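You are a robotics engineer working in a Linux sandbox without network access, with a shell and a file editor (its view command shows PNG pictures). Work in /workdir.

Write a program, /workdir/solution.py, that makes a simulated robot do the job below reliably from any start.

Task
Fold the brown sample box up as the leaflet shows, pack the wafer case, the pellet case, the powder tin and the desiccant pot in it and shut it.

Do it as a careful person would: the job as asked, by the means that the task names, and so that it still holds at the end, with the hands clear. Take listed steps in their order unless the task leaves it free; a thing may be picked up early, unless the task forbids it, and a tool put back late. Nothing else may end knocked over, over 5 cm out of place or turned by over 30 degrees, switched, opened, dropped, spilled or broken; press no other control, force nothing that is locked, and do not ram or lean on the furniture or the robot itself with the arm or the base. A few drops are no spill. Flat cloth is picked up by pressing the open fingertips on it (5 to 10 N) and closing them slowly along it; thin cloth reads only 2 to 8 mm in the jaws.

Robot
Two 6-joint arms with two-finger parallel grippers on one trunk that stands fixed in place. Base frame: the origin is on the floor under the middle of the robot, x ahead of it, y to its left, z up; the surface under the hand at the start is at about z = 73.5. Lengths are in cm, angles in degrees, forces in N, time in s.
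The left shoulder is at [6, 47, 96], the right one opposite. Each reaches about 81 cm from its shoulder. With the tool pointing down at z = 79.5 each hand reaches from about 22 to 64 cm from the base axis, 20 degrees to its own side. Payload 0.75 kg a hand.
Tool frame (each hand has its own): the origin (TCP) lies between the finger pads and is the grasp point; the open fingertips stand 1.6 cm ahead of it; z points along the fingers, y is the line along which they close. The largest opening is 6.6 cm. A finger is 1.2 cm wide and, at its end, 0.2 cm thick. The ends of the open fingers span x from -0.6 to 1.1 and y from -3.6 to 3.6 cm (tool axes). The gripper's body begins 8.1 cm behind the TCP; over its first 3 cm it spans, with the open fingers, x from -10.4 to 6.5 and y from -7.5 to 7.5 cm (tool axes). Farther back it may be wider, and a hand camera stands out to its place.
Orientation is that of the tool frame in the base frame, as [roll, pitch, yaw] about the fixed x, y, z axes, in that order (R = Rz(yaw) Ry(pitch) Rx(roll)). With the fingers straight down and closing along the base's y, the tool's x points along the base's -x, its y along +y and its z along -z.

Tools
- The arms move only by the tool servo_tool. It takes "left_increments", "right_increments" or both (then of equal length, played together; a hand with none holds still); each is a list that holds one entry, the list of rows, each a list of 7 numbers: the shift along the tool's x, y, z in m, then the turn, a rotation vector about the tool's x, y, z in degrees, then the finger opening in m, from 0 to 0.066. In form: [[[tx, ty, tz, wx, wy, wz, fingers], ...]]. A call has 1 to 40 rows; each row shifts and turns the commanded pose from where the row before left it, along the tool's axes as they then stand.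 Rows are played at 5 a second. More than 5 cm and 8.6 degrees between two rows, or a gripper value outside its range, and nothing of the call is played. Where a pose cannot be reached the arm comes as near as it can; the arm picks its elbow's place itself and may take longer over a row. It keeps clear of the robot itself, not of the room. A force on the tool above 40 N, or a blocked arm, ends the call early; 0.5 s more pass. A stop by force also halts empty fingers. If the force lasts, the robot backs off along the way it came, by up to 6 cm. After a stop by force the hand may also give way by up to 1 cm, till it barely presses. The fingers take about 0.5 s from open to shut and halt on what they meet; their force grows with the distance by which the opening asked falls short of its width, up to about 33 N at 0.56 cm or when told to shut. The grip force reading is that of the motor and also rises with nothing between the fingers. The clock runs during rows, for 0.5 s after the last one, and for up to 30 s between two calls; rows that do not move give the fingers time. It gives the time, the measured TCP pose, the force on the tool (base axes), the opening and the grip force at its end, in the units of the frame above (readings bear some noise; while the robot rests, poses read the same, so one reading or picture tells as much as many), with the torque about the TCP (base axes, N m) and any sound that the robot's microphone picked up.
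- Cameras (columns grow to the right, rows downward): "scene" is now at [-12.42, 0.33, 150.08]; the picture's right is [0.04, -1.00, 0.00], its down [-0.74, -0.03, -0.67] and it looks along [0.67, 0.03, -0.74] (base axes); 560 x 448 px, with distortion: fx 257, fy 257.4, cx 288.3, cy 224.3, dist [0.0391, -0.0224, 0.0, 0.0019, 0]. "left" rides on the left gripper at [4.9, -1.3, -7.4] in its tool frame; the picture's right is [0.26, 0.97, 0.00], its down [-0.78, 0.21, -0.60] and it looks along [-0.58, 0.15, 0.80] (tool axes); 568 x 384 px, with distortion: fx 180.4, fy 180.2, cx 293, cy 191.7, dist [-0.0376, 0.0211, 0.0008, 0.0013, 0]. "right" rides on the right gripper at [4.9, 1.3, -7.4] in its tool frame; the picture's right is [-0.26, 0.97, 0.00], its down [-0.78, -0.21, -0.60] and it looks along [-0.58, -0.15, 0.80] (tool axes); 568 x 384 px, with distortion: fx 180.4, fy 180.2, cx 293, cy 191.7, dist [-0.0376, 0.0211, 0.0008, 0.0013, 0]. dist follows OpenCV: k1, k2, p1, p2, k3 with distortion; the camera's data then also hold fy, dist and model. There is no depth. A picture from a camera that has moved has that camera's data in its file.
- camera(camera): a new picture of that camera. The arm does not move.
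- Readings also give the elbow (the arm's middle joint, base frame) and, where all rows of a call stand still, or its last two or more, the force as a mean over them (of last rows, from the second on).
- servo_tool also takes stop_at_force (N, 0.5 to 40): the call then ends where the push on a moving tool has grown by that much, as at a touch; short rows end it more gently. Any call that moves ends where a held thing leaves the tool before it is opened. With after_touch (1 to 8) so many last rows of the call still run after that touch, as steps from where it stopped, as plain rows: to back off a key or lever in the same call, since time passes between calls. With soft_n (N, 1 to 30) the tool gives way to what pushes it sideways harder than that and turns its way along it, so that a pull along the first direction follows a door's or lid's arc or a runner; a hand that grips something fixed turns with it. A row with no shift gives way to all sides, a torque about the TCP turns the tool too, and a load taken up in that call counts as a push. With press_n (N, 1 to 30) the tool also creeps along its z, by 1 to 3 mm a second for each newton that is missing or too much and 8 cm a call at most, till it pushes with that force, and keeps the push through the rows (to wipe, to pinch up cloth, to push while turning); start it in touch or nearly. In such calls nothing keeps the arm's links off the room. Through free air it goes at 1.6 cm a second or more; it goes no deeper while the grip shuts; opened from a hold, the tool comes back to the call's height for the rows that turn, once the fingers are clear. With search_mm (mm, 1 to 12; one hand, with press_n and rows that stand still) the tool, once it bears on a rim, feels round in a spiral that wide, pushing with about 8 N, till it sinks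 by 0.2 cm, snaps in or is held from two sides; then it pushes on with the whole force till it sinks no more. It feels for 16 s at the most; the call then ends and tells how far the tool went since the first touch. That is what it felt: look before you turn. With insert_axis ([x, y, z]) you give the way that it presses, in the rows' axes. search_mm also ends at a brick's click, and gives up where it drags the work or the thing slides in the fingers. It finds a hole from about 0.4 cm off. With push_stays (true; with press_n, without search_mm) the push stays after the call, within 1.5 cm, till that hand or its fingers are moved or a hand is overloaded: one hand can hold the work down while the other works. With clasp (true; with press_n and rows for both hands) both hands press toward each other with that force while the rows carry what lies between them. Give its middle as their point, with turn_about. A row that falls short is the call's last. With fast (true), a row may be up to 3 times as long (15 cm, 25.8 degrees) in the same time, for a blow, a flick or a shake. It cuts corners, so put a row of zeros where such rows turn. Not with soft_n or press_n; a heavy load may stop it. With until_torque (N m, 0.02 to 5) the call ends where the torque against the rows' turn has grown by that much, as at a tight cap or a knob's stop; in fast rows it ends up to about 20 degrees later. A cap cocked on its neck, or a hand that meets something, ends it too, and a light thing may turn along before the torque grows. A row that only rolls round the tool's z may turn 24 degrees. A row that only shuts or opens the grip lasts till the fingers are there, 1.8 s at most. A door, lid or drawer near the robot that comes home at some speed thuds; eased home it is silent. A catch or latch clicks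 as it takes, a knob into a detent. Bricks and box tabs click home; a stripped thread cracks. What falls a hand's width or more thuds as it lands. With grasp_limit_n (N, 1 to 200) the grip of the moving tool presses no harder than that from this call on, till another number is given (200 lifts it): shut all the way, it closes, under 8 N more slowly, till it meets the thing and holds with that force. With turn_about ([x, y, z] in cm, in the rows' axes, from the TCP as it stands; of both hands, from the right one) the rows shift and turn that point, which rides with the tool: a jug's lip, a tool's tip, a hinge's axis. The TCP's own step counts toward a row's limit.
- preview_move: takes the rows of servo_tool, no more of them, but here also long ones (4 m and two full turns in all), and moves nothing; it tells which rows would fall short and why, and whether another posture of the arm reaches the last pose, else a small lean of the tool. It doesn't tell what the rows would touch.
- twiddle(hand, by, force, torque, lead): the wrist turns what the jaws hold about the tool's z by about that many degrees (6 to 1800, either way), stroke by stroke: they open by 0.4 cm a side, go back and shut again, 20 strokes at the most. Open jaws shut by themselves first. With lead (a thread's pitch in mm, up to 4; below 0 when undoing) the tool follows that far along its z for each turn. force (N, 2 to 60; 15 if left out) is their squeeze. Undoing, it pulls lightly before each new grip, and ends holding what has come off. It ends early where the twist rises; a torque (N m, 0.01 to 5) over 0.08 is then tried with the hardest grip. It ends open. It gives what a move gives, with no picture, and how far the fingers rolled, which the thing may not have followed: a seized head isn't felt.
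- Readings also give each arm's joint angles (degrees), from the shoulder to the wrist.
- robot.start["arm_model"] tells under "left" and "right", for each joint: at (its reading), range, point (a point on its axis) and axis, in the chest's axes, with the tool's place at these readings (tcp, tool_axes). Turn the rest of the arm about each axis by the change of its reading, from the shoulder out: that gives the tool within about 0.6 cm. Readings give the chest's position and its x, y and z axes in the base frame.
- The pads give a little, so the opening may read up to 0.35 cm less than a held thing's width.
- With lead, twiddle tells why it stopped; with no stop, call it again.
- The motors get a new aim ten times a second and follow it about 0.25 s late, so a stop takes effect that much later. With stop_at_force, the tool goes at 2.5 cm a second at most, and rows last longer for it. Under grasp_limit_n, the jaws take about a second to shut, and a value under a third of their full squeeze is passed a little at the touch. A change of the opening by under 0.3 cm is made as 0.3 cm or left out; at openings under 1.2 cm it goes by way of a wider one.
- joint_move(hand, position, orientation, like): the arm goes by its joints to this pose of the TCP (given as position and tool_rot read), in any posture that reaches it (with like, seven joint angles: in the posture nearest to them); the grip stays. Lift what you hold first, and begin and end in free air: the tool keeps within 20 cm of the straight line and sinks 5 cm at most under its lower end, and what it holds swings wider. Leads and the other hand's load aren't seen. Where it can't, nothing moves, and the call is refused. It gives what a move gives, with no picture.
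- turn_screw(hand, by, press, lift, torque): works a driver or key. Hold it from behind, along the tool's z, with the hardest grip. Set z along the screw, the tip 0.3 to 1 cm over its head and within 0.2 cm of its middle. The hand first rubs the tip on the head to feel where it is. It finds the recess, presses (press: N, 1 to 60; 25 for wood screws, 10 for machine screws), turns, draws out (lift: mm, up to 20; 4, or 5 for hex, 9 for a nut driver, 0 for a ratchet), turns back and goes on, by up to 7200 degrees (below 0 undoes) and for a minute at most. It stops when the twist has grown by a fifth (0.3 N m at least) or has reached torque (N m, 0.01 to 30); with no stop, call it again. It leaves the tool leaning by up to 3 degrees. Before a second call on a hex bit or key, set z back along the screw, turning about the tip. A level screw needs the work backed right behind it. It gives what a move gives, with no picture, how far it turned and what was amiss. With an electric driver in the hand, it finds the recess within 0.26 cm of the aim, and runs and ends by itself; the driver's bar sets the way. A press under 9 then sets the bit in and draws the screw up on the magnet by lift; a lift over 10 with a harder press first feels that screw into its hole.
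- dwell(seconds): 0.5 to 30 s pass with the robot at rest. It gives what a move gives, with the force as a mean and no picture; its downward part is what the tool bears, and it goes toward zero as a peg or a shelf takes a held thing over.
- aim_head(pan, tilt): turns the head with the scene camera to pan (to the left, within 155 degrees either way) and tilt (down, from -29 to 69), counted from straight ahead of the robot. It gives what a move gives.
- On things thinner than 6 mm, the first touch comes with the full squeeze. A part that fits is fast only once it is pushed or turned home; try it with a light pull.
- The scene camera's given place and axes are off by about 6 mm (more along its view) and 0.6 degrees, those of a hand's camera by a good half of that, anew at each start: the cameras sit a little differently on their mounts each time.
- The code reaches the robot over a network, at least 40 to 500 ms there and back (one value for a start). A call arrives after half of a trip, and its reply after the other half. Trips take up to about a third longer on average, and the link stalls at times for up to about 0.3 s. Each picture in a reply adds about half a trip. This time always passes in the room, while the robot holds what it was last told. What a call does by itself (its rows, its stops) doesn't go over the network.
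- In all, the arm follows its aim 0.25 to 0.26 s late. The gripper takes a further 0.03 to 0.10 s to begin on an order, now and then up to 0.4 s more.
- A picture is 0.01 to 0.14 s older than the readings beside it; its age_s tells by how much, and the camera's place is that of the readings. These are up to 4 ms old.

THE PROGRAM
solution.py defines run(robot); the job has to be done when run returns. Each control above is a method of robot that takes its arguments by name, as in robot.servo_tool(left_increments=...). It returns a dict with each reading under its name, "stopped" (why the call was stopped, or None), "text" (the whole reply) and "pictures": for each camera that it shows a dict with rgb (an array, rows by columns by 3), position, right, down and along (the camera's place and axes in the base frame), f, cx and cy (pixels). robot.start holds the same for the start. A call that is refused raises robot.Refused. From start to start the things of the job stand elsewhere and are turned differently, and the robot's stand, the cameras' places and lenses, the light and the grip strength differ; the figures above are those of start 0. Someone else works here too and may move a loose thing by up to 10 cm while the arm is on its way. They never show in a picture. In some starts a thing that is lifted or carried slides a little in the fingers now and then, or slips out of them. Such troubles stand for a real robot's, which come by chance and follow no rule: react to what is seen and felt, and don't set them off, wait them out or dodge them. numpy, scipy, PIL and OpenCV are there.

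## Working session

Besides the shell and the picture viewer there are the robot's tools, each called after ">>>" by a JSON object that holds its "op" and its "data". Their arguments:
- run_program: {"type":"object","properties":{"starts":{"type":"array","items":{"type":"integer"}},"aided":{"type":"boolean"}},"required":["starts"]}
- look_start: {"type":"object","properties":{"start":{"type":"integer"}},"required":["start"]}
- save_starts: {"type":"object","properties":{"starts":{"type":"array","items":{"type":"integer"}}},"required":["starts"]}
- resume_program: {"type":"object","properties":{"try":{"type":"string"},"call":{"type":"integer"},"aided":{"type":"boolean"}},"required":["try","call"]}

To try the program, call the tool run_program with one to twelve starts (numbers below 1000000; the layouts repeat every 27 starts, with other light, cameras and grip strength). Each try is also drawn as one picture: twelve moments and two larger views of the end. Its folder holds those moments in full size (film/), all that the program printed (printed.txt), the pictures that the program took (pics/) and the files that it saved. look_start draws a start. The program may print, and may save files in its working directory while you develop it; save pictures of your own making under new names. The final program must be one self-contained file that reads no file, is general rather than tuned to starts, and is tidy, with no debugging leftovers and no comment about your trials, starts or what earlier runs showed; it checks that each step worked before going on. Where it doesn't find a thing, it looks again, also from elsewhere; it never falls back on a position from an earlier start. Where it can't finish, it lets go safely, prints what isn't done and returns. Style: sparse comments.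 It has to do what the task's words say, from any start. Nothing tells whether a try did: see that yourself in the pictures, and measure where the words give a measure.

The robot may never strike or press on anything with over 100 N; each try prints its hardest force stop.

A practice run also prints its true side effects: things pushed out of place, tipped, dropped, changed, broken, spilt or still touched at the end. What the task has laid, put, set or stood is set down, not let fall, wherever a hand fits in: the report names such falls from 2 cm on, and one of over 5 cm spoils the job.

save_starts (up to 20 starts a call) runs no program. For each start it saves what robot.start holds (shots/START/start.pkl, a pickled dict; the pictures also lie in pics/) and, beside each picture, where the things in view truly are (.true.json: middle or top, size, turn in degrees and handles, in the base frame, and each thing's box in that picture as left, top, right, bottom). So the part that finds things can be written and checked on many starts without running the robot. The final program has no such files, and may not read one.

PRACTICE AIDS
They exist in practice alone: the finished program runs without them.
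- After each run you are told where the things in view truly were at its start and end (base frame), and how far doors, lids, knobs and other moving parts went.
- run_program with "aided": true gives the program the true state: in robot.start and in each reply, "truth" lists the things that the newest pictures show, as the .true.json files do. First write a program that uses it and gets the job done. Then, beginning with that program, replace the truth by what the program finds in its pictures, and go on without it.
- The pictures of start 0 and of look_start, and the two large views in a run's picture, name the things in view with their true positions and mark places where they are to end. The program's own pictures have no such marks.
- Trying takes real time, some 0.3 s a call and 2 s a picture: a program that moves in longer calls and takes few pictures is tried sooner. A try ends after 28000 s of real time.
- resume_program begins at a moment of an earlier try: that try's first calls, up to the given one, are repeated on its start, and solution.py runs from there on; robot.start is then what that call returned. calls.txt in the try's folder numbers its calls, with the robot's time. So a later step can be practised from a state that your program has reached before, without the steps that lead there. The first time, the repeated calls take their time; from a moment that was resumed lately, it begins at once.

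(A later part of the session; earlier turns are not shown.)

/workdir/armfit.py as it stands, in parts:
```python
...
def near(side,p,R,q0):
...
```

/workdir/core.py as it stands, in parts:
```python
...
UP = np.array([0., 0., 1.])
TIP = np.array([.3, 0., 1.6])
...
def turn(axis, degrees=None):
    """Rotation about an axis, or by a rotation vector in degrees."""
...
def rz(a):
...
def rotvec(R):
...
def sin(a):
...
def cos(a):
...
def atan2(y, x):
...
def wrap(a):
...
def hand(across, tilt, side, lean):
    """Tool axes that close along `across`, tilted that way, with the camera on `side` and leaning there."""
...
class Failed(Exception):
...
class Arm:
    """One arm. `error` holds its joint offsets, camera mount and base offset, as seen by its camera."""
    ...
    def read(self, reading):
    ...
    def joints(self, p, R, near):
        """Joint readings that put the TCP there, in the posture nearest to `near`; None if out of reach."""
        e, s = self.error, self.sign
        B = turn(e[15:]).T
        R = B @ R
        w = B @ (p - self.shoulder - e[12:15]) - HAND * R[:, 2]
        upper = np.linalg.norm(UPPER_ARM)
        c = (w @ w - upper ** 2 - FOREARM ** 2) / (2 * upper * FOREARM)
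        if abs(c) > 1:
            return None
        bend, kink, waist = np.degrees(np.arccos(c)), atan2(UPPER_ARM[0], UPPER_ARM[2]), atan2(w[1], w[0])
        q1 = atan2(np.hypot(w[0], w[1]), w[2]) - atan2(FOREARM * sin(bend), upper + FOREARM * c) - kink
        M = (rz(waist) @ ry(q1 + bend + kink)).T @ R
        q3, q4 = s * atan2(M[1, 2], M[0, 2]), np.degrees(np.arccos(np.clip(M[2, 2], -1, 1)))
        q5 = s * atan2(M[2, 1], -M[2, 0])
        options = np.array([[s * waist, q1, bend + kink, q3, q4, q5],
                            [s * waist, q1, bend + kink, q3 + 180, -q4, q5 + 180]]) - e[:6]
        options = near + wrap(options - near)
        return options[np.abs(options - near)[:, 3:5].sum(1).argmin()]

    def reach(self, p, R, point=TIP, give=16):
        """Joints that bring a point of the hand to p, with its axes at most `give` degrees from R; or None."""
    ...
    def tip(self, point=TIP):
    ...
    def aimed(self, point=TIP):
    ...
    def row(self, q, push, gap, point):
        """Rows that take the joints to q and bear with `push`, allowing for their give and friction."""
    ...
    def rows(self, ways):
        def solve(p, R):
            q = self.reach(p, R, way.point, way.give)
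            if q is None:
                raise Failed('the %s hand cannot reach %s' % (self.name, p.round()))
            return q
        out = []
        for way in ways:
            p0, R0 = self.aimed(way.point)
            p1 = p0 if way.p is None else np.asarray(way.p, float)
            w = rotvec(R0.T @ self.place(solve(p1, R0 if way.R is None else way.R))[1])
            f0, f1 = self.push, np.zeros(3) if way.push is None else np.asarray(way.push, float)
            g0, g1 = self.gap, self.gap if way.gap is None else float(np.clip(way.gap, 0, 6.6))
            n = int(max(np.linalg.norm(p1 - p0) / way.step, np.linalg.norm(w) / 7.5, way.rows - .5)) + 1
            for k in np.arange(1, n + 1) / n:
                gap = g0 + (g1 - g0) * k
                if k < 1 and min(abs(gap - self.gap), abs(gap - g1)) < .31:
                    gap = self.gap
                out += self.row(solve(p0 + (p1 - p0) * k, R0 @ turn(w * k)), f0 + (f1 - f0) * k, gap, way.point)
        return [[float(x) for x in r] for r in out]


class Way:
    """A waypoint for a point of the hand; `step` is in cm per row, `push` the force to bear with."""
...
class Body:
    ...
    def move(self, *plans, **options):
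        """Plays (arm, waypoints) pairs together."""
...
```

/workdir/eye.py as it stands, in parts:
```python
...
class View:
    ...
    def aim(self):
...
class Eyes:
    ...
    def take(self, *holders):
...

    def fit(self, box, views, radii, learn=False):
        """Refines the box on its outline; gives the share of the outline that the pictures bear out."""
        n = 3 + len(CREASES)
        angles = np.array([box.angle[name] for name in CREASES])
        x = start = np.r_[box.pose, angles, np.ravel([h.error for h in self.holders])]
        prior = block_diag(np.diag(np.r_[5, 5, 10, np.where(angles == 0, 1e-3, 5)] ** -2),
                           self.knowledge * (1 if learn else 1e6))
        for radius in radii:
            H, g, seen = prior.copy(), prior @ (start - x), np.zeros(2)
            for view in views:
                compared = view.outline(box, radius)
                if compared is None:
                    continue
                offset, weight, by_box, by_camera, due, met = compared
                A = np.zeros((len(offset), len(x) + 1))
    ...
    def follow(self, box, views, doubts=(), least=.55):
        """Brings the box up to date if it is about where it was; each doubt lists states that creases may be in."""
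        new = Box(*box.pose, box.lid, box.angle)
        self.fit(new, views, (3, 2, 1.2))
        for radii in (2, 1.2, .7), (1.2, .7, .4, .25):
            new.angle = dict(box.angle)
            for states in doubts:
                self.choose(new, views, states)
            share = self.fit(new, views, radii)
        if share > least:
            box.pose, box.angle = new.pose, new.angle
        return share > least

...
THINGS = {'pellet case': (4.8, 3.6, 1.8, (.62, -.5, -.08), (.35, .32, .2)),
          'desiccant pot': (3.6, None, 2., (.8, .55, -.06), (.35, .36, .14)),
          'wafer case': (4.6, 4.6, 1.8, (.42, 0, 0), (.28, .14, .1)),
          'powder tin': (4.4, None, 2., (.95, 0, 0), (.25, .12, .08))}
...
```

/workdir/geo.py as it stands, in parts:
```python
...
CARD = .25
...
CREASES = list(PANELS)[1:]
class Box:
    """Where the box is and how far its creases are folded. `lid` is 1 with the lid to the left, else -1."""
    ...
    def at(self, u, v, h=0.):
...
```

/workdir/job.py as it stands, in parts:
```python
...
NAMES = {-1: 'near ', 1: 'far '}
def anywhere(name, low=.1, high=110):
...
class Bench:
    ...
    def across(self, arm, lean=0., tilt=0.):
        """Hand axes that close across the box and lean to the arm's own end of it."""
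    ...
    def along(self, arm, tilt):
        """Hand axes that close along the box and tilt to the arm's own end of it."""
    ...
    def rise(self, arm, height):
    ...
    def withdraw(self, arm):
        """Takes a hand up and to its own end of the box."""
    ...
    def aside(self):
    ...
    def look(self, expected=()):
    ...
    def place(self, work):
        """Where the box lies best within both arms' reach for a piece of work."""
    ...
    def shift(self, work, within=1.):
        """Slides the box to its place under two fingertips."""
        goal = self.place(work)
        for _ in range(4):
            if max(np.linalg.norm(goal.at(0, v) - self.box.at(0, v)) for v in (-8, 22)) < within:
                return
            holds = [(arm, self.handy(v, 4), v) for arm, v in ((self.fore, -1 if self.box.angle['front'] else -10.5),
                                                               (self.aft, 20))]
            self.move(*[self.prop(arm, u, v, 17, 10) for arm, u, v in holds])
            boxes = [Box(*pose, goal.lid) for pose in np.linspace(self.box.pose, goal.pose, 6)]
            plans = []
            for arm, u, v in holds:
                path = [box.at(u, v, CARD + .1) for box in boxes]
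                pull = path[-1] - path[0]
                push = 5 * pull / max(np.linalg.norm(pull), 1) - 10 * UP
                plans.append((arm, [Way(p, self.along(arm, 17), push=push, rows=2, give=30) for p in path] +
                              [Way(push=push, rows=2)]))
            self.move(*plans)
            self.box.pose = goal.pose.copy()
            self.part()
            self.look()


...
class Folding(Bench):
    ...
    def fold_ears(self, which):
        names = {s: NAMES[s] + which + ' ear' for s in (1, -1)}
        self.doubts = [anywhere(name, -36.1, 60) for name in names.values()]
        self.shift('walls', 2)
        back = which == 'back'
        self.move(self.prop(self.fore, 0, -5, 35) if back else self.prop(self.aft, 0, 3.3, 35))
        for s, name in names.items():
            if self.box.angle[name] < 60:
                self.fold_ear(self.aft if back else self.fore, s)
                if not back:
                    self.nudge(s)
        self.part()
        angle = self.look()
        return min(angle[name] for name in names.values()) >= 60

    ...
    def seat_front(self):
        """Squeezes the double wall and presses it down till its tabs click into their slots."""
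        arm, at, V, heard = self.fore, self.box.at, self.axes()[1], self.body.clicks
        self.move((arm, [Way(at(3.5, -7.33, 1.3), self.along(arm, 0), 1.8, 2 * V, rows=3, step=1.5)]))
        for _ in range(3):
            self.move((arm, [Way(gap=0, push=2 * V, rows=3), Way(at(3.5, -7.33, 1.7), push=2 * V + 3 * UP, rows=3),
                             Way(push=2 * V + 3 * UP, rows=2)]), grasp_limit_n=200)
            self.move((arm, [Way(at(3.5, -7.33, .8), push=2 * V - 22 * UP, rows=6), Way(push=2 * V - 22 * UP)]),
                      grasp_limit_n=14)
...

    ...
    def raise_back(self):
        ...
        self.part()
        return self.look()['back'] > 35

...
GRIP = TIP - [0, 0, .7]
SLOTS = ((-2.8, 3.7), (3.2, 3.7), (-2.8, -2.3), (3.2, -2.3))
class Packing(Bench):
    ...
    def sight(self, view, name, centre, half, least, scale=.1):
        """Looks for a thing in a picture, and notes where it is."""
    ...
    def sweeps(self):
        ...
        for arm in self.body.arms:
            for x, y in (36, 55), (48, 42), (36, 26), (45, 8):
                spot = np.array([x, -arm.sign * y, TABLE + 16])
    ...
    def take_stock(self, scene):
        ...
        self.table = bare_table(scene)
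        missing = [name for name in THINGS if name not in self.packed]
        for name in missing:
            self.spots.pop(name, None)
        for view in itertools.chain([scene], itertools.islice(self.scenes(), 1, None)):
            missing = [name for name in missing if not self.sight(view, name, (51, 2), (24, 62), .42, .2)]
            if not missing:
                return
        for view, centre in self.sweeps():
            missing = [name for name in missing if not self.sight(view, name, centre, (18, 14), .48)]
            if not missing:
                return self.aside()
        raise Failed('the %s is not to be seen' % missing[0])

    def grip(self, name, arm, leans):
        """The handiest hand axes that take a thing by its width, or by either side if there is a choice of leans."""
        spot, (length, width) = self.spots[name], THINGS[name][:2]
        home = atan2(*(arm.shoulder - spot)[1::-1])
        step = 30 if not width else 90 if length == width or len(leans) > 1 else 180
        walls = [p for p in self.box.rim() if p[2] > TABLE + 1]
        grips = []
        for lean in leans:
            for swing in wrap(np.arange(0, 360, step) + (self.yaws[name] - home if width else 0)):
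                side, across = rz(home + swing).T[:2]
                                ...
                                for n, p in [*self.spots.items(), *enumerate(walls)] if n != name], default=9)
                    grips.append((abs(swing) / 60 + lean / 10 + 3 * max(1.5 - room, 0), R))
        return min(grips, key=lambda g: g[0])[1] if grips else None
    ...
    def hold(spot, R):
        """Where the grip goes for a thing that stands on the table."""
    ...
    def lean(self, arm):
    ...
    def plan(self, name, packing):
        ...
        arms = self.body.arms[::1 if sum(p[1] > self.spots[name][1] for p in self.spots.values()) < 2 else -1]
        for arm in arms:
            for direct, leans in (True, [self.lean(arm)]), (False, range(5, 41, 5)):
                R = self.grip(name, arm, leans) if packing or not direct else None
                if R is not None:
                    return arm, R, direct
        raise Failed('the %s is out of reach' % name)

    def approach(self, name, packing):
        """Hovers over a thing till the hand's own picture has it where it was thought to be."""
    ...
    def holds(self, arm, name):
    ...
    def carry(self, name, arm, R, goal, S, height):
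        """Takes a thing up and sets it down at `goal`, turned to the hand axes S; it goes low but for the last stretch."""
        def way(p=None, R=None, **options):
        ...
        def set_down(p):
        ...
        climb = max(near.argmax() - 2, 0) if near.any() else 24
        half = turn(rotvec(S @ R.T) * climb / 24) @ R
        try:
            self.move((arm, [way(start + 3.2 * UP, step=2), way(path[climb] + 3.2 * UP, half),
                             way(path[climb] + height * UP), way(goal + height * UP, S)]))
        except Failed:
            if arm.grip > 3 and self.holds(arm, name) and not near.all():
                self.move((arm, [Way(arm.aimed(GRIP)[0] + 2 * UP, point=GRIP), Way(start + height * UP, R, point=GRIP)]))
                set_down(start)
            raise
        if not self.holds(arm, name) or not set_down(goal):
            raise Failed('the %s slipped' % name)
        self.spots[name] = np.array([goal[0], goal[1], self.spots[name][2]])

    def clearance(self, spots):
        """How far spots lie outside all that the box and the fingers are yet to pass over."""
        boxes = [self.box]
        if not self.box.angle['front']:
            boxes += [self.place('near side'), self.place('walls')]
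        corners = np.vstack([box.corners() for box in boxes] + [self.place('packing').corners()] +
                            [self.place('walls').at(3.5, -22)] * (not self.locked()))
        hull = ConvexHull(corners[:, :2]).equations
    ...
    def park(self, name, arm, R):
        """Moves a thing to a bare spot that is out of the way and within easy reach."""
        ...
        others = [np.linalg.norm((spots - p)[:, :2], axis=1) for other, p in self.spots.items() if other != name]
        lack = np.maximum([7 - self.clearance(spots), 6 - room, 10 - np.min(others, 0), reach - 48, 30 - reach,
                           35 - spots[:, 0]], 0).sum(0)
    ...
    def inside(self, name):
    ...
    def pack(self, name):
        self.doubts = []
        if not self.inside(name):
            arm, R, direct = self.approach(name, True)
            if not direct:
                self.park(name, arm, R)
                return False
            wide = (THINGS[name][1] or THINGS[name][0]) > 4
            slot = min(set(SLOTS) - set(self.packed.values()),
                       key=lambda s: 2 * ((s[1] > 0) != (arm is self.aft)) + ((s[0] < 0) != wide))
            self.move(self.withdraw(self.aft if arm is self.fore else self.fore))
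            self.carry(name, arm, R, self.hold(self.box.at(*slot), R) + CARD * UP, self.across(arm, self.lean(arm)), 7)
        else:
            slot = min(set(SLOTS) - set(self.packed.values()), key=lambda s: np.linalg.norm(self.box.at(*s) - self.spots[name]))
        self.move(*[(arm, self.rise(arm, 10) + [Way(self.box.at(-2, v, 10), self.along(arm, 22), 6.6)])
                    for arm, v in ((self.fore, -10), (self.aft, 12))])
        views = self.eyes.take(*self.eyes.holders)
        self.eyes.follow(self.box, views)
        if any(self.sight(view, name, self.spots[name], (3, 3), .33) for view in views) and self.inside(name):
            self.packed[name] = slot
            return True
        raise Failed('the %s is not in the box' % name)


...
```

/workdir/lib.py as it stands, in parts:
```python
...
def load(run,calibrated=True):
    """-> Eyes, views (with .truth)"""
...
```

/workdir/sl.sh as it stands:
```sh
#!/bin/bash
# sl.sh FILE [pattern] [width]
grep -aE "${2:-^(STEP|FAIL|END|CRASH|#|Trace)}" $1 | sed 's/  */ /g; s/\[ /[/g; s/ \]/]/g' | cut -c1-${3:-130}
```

```bash
cd /workdir && cp job.py job_ctx8.py && cp eye.py eye_ctx8.py && python3 - <<'EOF'
def sub(f,a,b,n=1):
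    s=open(f).read(); assert s.count(a)==n,(f,a,s.count(a)); open(f,'w').write(s.replace(a,b))
sub('eye.py','''    def fit(self, box, views, radii, learn=False):
        """Refines the box on its outline; gives the share of the outline that the pictures bear out."""''',
'''    def fit(self, box, views, radii, loose=(), learn=False):
        """Refines the box and its `loose` creases on its outline; gives the share that the pictures bear out."""''')
sub('eye.py','''        prior = block_diag(np.diag(np.r_[5, 5, 10, np.where(angles == 0, 1e-3, 5)] ** -2),
                           self.knowledge * (1 if learn else 1e6))''',
'''        doubt = np.where(angles == 0, 1e-3, [5 if name in loose else .5 for name in CREASES])
        prior = block_diag(np.diag(np.r_[5, 5, 10, doubt] ** -2), self.knowledge * (1 if learn else 1e6))''')
sub('eye.py','''        new = Box(*box.pose, box.lid, box.angle)
        self.fit(new, views, (3, 2, 1.2))
''','''        new, loose = Box(*box.pose, box.lid, box.angle), [name for states in doubts for name in states[0]]
        self.fit(new, views, (3, 2, 1.2), loose)
''')
sub('eye.py','share = self.fit(new, views, radii)\n','share = self.fit(new, views, radii, loose)\n')
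sub('job.py','''        for _ in range(4):
            if max(np.linalg.norm(goal''','''        for _ in range(3):
            if max(np.linalg.norm(goal''')
sub('job.py','''        self.doubts = [anywhere(name, -36.1, 60) for name in names.values()]
''','''        self.doubts = [anywhere(side + 'side', 55, 100) for side in NAMES.values()]
        self.doubts += [anywhere(name, -36.1, 100) for name in names.values()]
''')
sub('job.py','''        if not self.inside(name):
            arm, R, direct = self.approach(name, True)
            if not direct:
                self.park(name, arm, R)
                return False
            wide = (THINGS[name][1] or THINGS[name][0]) > 4
            slot = min(set(SLOTS) - set(self.packed.values()),
                       key=lambda s: 2 * ((s[1] > 0) != (arm is self.aft)) + ((s[0] < 0) != wide))
            self.move(self.withdraw(self.aft if arm is self.fore else self.fore))
            self.carry(name, arm, R, self.hold(self.box.at(*slot), R) + CARD * UP, self.across(arm, self.lean(arm)), 7)
        else:
            slot = min(set(SLOTS) - set(self.packed.values()), key=lambda s: np.linalg.norm(self.box.at(*s) - self.spots[name]))
        self.move(*[(arm, self.rise(arm, 10) + [Way(self.box.at(-2, v, 10), self.along(arm, 22), 6.6)])
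                    for arm, v in ((self.fore, -10), (self.aft, 12))])
        views = self.eyes.take(*self.eyes.holders)
        self.eyes.follow(self.box, views)
        if any(self.sight(view, name, self.spots[name], (3, 3), .33) for view in views) and self.inside(name):
            self.packed[name] = slot
            return True
        raise Failed('the %s is not in the box' % name)
''','''        free = set(SLOTS) - set(self.packed.values())
        if not self.inside(name):
            arm, R, direct = self.approach(name, True)
            if not direct:
                self.park(name, arm, R)
                return False
            wide = (THINGS[name][1] or THINGS[name][0]) > 4
            slot = min(free, key=lambda s: 2 * ((s[1] > 0) != (arm is self.aft)) + ((s[0] < 0) != wide))
            self.move(self.withdraw(self.aft if arm is self.fore else self.fore))
            self.carry(name, arm, R, self.hold(self.box.at(*slot), R) + CARD * UP, self.across(arm, self.lean(arm)), 6.5)
        self.move(*[(arm, self.rise(arm, 10) + [Way(self.box.at(-2, v, 10), self.along(arm, 22), 6.6)])
                    for arm, v in ((self.fore, -10), (self.aft, 12))])
        self.look()
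        if self.inside(name):
            self.packed[name] = min(free, key=lambda s: np.linalg.norm(self.box.at(*s) - self.spots[name]))
        return name in self.packed
''')
sub('job.py','''        missing = [name for name in THINGS if name not in self.packed]
        for name in missing:
            self.spots.pop(name, None)
''','''        missing = [name for name in THINGS if name not in self.packed]
        boxed = {name: self.spots[name] for name in missing if name in self.spots and self.inside(name)}
        for name in missing:
            self.spots.pop(name, None)
''')
sub('job.py','''            if not missing:
                return self.aside()
        raise Failed('the %s is not to be seen' % missing[0])
''','''            if not missing:
                return self.aside()
        for name in missing:
            if name not in boxed:
                raise Failed('the %s is not to be seen' % name)
            self.spots[name] = boxed[name]
''')
sub('job.py','''        except Failed:
            if arm.grip > 3 and self.holds(arm, name) and not near.all():
                self.move((arm, [Way(arm.aimed(GRIP)[0] + 2 * UP, point=GRIP), Way(start + height * UP, R, point=GRIP)]))
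                set_down(start)
            raise
        if not self.holds(arm, name) or not set_down(goal):
            raise Failed('the %s slipped' % name)
        self.spots[name] = np.array([goal[0], goal[1], self.spots[name][2]])
''','''            if not self.holds(arm, name) or not set_down(goal):
                raise Failed('the %s slipped' % name)
        except Failed:
            if arm.grip > 3 and self.holds(arm, name):
                here = arm.aimed(GRIP)[0]
                self.move((arm, [Way([*here[:2], start[2] + height], point=GRIP), Way(start + height * UP, R, point=GRIP)]))
                set_down(start)
            raise
        finally:
            self.spots[name][:2] = arm.tip(GRIP)[:2]
''')
EOF
python3 mk2.py && (python3 sim2.py 1 > /tmp/o1.txt 2>&1 & python3 sim2.py 15 > /tmp/o15.txt 2>&1; wait); tail -n 4 /tmp/o1.txt /tmp/o15.txt; ./sl.sh /tmp/m1/log.txt; ./sl.sh /tmp/m15/log.txt
```

```text
==> /tmp/o1.txt <==
Trying again: the left hand cannot reach [39. -1. 82.]
Trying again: the left hand cannot reach [39. -1. 82.]
Not done: pack the wafer case; pack the pellet case; pack the powder tin; pack the desiccant pot; raise the back wall; shut the lid
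END 1 667 143

==> /tmp/o15.txt <==
Trying again: the powder tin is not to be seen
Trying again: the powder tin is not to be seen
Not done: make room; get ready; fold the near side up; fold the far side up; fold the back ears in; fold the front ears in; lock the front wall; fold the far wing up; fold the near wing up; fold the flap up; square the back ears; pack the wafer case; pack the pellet case; pack the powder tin; pack the desiccant pot; raise the back wall; shut the lid
END 15 159 70
STEP calibrate call 0 t 0
# 11 11.8 LIMIT left [21. 7. 136. 11. 13. 23.]
# 17 17.0 LIMIT left [33. 11. 131. -26. 13. -33.]
# 23 21.0 HITS {'right q1': 67}
STEP make_room call 30 t 27.2
STEP park wafer case call 34 t 31.4
STEP park powder tin call 42 t 47.2
STEP park desiccant pot call 50 t 62.2
STEP fold_side -1 call 60 t 78.4
# 61 81.7 HITS {'right q1': 70}
# 62 85.2 LIMIT right [52. 71. 35. 13. 55. 48.] HITS {'right q1': 71}
STEP fold_side 1 call 89 t 136.1
STEP fold_ears back call 112 t 184.5
STEP fold_ears front call 122 t 212.6
STEP lock_front call 134 t 249.3
# 161 300.3 heard: click, click | HITS {'CLICK': 0}
# 165 313.1 HITS {'~bracket-rails': 1.1}
STEP fold_wing 1 call 171 t 322.8
STEP fold_wing -1 call 200 t 381.1
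STEP fold_lid_flap call 235 t 449.9
# 246 471.3 HITS {'left q1': 68}
STEP tuck_ears call 260 t 493.3
STEP pack wafer case call 275 t 525.8
FAIL pack the left hand cannot reach [39. -1. 82.]
STEP regroup call 284 t 542.3
STEP make_room call 285 t 544.6
STEP pack wafer case call 291 t 551.0
FAIL pack the left hand cannot reach [39. -1. 82.]
STEP regroup call 300 t 567.5
STEP make_room call 301 t 569.8
STEP pack wafer case call 307 t 576.2
FAIL pack the left hand cannot reach [39. -1. 82.]
STEP regroup call 316 t 592.7
STEP make_room call 317 t 595.0
STEP pack wafer case call 323 t 601.4
FAIL pack the left hand cannot reach [39. -1. 82.]
STEP regroup call 330 t 615.4
STEP make_room call 331 t 617.7
STEP pack wafer case call 337 t 624.1
FAIL pack the left hand cannot reach [39. -1. 82.]
STEP regroup call 344 t 638.1
STEP make_room call 345 t 640.4
STEP pack wafer case call 351 t 646.8
FAIL pack the left hand cannot reach [39. -1. 82.]
END 667.0 front=90 top=90 inner=90 back=0 lid=-0 flap=48 nS=90 nFE=89 nBE=82 nW=90 fS=90 fFE=89 fBE=83 fW=90 pel[-8. 59.1 0.9] des
STEP calibrate call 0 t 0
# 17 15.8 LIMIT left [33. 11. 131. -26. 13. -33.]
STEP make_room call 30 t 25.2
FAIL make_room the powder tin is not to be seen
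STEP regroup call 58 t 45.6
STEP make_room call 59 t 47.3
FAIL make_room the powder tin is not to be seen
STEP regroup call 87 t 67.7
STEP make_room call 88 t 69.4
FAIL make_room the powder tin is not to be seen
STEP regroup call 116 t 89.8
STEP make_room call 117 t 91.5
FAIL make_room the powder tin is not to be seen
STEP regroup call 145 t 111.9
STEP make_room call 146 t 113.6
FAIL make_room the powder tin is not to be seen
STEP regroup call 174 t 134.0
STEP make_room call 175 t 135.7
FAIL make_room the powder tin is not to be seen
END 158.9 front=-0 top=0 inner=-0 back=0 lid=-0 flap=0 nS=-0 nFE=0 nBE=-0 nW=-0 fS=0 fFE=-0 fBE=-0 fW=0 pel[7.8 41.8 0.9] des[-9.6
```

```bash
cd /workdir && python3 - <<'EOF'
def sub(f,a,b,n=1):
    s=open(f).read(); assert s.count(a)==n,(f,a,s.count(a)); open(f,'w').write(s.replace(a,b))
sub('core.py','''        options = near + wrap(options - near)
        return options[np.abs(options - near)[:, 3:5].sum(1).argmin()]
''','''        return wrap(options[np.abs(wrap(options - near))[:, 3:5].sum(1).argmin()])
''')
sub('core.py','''            w = rotvec(R0.T @ self.place(solve(p1, R0 if way.R is None else way.R))[1])
''','''            q1 = solve(p1, R0 if way.R is None else way.R)
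            roll = self.sign * (q1[5] - self.aim[5])
            w = rotvec(R0.T @ self.place(q1)[1] @ rz(-roll))
''')
sub('core.py','np.linalg.norm(w) / 7.5, way.rows','np.linalg.norm(w + roll * UP) / 7.5, way.rows')
sub('core.py','''                out += self.row(solve(p0 + (p1 - p0) * k, R0 @ turn(w * k)), f0 + (f1 - f0) * k, gap, way.point)
''','''                q = solve(p0 + (p1 - p0) * k, R0 @ turn(w * k) @ rz(roll * k))
                out += self.row(q, f0 + (f1 - f0) * k, gap, way.point)
''')
sub('job.py','''        half = turn(rotvec(S @ R.T) * climb / 24) @ R
''','''        swing = atan2(*(goal - arm.shoulder)[1::-1]) - atan2(*(start - arm.shoulder)[1::-1])
        half = rz(swing * climb / 24) @ turn(rotvec(rz(-swing) @ S @ R.T) * climb / 24) @ R
''')
EOF
grep -a "pow" /tmp/m15/log.txt | head -14; python3 - <<'EOF'
import json
for f in ('scene','left','right'):
    for t in json.load(open(f'/workdir/shots/15/pics/000_{f}.true.json'))['things']:
        if t['name'] in('powder tin','wafer case','pellet case','desiccant pot'): print(f,t['name'],t['centre'])
EOF
```

```text
 find 32 pow 0.33 [ 29.2 -56.2] d [-41.6 -32.6   1. ]
 find 37 pow 0.33 [ 29.2 -56.2] d [-41.6 -32.6   1. ]
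 find 40 pow 0.33 [ 29.2 -56.2] d [-41.6 -32.6   1. ]
FIND 42 pow 0.23 [44.6 42. ] d [-26.2  65.6   1. ]
FIND 44 pow 0.30 [57.9 35.6] d [-12.9  59.2   1. ]
FIND 46 pow 0.29 [49.5 27.8] d [-21.3  51.4   1. ]
FIND 48 pow 0.22 [60.1 17.3] d [-10.7  40.9   1. ]
FIND 51 pow 0.29 [ 30.8 -57.3] d [-40.  -33.7   1. ]
FIND 53 pow 0.25 [ 53.9 -56. ] d [-16.9 -32.4   1. ]
FIND 55 pow 0.31 [ 51.2 -12.1] d [-19.6  11.5   1. ]
FIND 57 pow 0.30 [ 52.  -10.7] d [-18.8  12.9   1. ]
FAIL make_room the powder tin is not to be seen
 find 61 pow 0.33 [ 29.2 -56.2] d [-41.6 -32.6   1. ]
 find 66 pow 0.33 [ 29.2 -56.2] d [-41.6 -32.6   1. ]
scene wafer case [54.0, 37.8, 74.4]
scene pellet case [41.7, 45.6, 74.4]
scene powder tin [70.8, -23.6, 74.5]
scene desiccant pot [34.7, -21.2, 74.5]
left wafer case [54.0, 37.8, 74.4]
left pellet case [41.7, 45.6, 74.4]
left powder tin [70.8, -23.6, 74.5]
left desiccant pot [34.7, -21.2, 74.5]
right wafer case [54.0, 37.8, 74.4]
right pellet case [41.7, 45.6, 74.4]
right powder tin [70.8, -23.6, 74.5]
right desiccant pot [34.7, -21.2, 74.5]
```

```bash
cd /workdir && sed -i 's/for x, y in (36, 55), (48, 42), (36, 26), (45, 8):/for x, y in (36, 55), (50, 45), (52, 24), (36, 26), (45, 8):/' job.py && python3 mk2.py && (python3 sim2.py 1 > /tmp/o1.txt 2>&1 & python3 sim2.py 12 > /tmp/o12.txt 2>&1; wait); tail -n 3 /tmp/o1.txt /tmp/o12.txt; ./sl.sh /tmp/m1/log.txt '^(FAIL|END|CRASH|#)' | tail -20; ./sl.sh /tmp/m12/log.txt '^(FAIL|END|CRASH|#)' | tail -20
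```

```text
==> /tmp/o1.txt <==
Not done: pack the pellet case; pack the powder tin; pack the desiccant pot; raise the back wall; shut the lid
END 1 629 140

==> /tmp/o12.txt <==
Not done: raise the back wall; shut the lid
END 12 664 139
# 17 17.4 LIMIT left [33. 11. 131. -26. 13. -33.]
# 23 21.6 HITS {'right q1': 67}
# 61 82.5 HITS {'right q1': 70}
# 62 86.0 LIMIT right [52. 71. 35. 13. 55. 48.] HITS {'right q1': 71}
# 161 301.3 heard: click, click | HITS {'CLICK': 0}
# 165 314.1 HITS {'~bracket-rails': 1.2}
# 246 472.3 HITS {'left q1': 68}
FAIL pack check
FAIL pack check
FAIL pack check
FAIL pack check
FAIL pack check
FAIL pack check
END 628.9 front=90 top=90 inner=90 back=0 lid=-0 flap=48 nS=90 nFE=89 nBE=82 nW=90 fS=90 fFE=89 fBE=83 fW=90 pel[-7.1 68.6 0.9] de
# 17 16.2 LIMIT left [29. 16. 124. -16. 13. -46.]
# 66 94.0 HITS {'right q1': 67}
# 131 243.2 heard: click, click | HITS {'CLICK': 0}
# 135 255.8 HITS {'~bracket-rails': 1.1}
# 186 358.0 LIMIT right [41. 72. 36. 17. 63. 33.] HITS {'right q1': 72}
# 190 373.2 HITS {'right q1': 69}
# 196 381.7 LIMIT left [49. 71. 34. -12. 90. 47.] HITS {'left q1': 71}
# 197 383.6 HITS {'left q1': 69}
# 204 394.6 LIMIT left [50. 70. 35. -13. 87. 49.] HITS {'left q1': 70}
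# 205 396.5 HITS {'left q1': 68}
END 664.1 front=90 top=90 inner=90 back=31 lid=2 flap=45 nS=90 nFE=89 nBE=85 nW=90 fS=90 fFE=89 fBE=86 fW=90 pel[3. 3.8 1.2] des[3
```

```bash
cd /workdir && grep -an "STEP pack pellet" /tmp/m1/log.txt | head -2; awk '/STEP pack pellet/{c++} c>=1&&c<=2' /tmp/m1/log.txt | sed 's/  */ /g' | cut -c1-120 | grep -av "^ \." | head -20; grep -a "STEP park\|STEP make" /tmp/m1/log.txt | head; grep -a "find" /tmp/m1/log.txt | head -20 | tail -8
```

```text
381:STEP pack pellet case call 288 t 552.2
390:STEP pack pellet case call 294 t 566.3
STEP pack pellet case call 288 t 552.2
FIND 290 pel 0.91 [34.3 54. ] d [-0.1 0. 0.9]
STEP park pellet case call 290 t 555.5
FAIL pack check
STEP pack pellet case call 294 t 566.3
FIND 296 pel 0.91 [34.9 63.5] d [-0.1 0. 0.9]
FIND 298 pel 0.92 [34.9 63.4] d [-0.1 -0.1 0.9]
STEP park pellet case call 298 t 570.9
FAIL pack check
STEP make_room call 30 t 27.8
STEP park wafer case call 34 t 32.0
STEP park powder tin call 42 t 47.8
STEP park desiccant pot call 50 t 62.8
STEP park pellet case call 290 t 555.5
STEP park pellet case call 298 t 570.9
STEP park pellet case call 304 t 581.8
STEP park pellet case call 310 t 592.7
STEP park pellet case call 316 t 603.6
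STEP park pellet case call 322 t 614.7
 find 48 pel 0.75 [34.4 54. ] d [-0.   0.   0.9]
 find 48 des 0.77 [34.2  2.6] d [0.2 0.1 1. ]
 find 48 waf 0.67 [44.4 57.6] d [-0.1  0.1  0.9]
 find 48 pow 0.43 [ 49.4 -29.8] d [-2.   1.1  1. ]
 find 56 pel 0.75 [34.4 54. ] d [-0.   0.   0.9]
 find 56 des 0.80 [ 34.2 -32.8] d [-0.   0.1  1. ]
 find 56 waf 0.67 [44.4 57.6] d [-0.1  0.1  0.9]
 find 56 pow 0.43 [ 49.4 -29.8] d [-2.   1.1  1. ]
```

```bash
cd /workdir && cat > /tmp/t.py <<'EOF'
import pickle
exec(open('/workdir/core.py').read())
st=pickle.load(open('/workdir/shots/1/start.pkl','rb')); A=Arm('left',st); GRIP=TIP-[0,0,.7]
for lean in 5,10,14,18:
  for swing in 0,45,90:
    ok=[]
    for r in np.arange(20,75):
        spot=np.array([6+r*cos(-20),47+r*sin(-20),74.7]); side,ac=rz(160+swing).T[:2]; R=hand(ac,0,side,lean)
        if all(A.reach(spot+h*UP,R,GRIP,0) is not None for h in(-.3,3)): ok.append(r)
    print(lean,swing,ok[0],ok[-1])
EOF
python3 /tmp/t.py
```

```text
5 0 24 61
5 45 22 60
5 90 21 59
10 0 31 63
10 45 24 61
10 90 21 59
14 0 36 64
14 45 24 62
14 90 22 59
18 0 41 65
18 45 24 63
18 90 22 59
```

```bash
cd /workdir && python3 - <<'EOF'
def sub(f,a,b,n=1):
    s=open(f).read(); assert s.count(a)==n,(f,a,s.count(a)); open(f,'w').write(s.replace(a,b))
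sub('job.py','''    def grip(self, name, arm, leans):
        """The handiest hand axes that take a thing by its width, or by either side if there is a choice of leans."""''',
'''    def grip(self, name, arm, direct):
        """The handiest hand axes to take a thing with; if it goes `direct` into the box, upright and by its width."""''')
sub('job.py','90 if length == width or len(leans) > 1 else 180','180 if direct and length != width else 90')
sub('job.py','        for lean in leans:\n','        for lean in (10, 14, 18) if direct else range(5, 41, 5):\n')
sub('job.py','grips.append((abs(swing) / 60 + lean / 10 + 3 * max(1.5 - room, 0), R))','grips.append((abs(swing) / 60 + abs(lean - self.lean(arm)) / 10 + 3 * max(1.5 - room, 0), R))')
sub('job.py','''        for arm in arms:
            for direct, leans in (True, [self.lean(arm)]), (False, range(5, 41, 5)):
                R = self.grip(name, arm, leans) if packing or not direct else None
                if R is not None:
                    return arm, R, direct
''','''        for arm, direct in itertools.product(arms, (packing, False)):
            R = self.grip(name, arm, direct)
            if R is not None:
                return arm, R, direct
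''')
sub('job.py','reach - 48, 30 - reach','reach - 50, 35 - reach')
sub('job.py',"return self.look()['back'] > 35","return self.look()['back'] > 25")
EOF
python3 mk2.py && (python3 sim2.py 1 > /tmp/o1.txt 2>&1 & python3 sim2.py 21 > /tmp/o21.txt 2>&1; wait); tail -n 3 /tmp/o1.txt /tmp/o21.txt; ./sl.sh /tmp/m1/log.txt '^(FAIL|END|CRASH|#)' 200| tail -12; ./sl.sh /tmp/m21/log.txt '^(FAIL|END|CRASH|#)' 200| tail -20
```

```text
==> /tmp/o1.txt <==
Trying again: the left hand cannot reach [ 72. -17.  86.]
Not done: shut the lid
END 1 807 173

==> /tmp/o21.txt <==
Trying again: the left hand cannot reach [ 12. -16.  86.]
Not done: shut the lid
END 21 742 157
# 61 83.1 HITS {'right q1': 70}
# 62 86.6 LIMIT right [52. 71. 35. 13. 55. 48.] HITS {'right q1': 71}
# 161 301.5 heard: click, click | HITS {'CLICK': 0}
# 165 314.1 HITS {'~bracket-rails': 1.2}
# 246 472.3 HITS {'left q1': 68}
# 400 791.7 HITS {'right rails/flap': 1, 'right camera/flap': 5}
# 401 793.8 HITS {'right camera/flap': 2, 'right rails/flap': 10}
# 402 795.7 HITS {'right rails/flap': 5, 'right camera/flap': 11}
# 403 797.6 HITS {'right camera/flap': 3, 'right rails/flap': 1}
FAIL shut_lid the box is not where it was
FAIL regroup the left hand cannot reach [72. -17. 86.]
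END 806.7 front=90 top=90 inner=90 back=43 lid=45 flap=48 nS=90 nFE=89 nBE=85 nW=90 fS=90 fFE=89 fBE=85 fW=90 pel[-1.8 5.1 1.2] des[-1.9 5.7 1.3] waf[-2.7 -4.7 1.2] pow[-2.8 -5. 1.2]
# 17 16.4 LIMIT left [33. 11. 131. -26. 13. -33.]
# 145 266.9 heard: click, click | HITS {'CLICK': 0}
# 149 279.5 HITS {'~bracket-rails': 1.1}
# 212 408.6 LIMIT left [53. 71. 35. -12. 94. 55.] HITS {'left q1': 71}
# 213 410.5 HITS {'left q1': 69}
# 366 727.0 HITS {'right camera/flap': 4}
# 367 729.1 HITS {'right camera/flap': 1, 'right rails/flap': 24}
# 368 731.0 HITS {'right rails/flap': 5, 'right camera/flap': 7}
# 369 732.9 HITS {'right camera/flap': 3, 'right rails/flap': 1}
FAIL shut_lid the box is not where it was
FAIL regroup the left hand cannot reach [12. -16. 86.]
END 742.0 front=90 top=90 inner=90 back=43 lid=45 flap=48 nS=90 nFE=89 nBE=85 nW=90 fS=90 fFE=89 fBE=85 fW=90 pel[3.7 -4.6 1.2] des[1.9 2.1 2.1] waf[4.4 4.7 1.2] pow[4.5 5.2 1.2]
```

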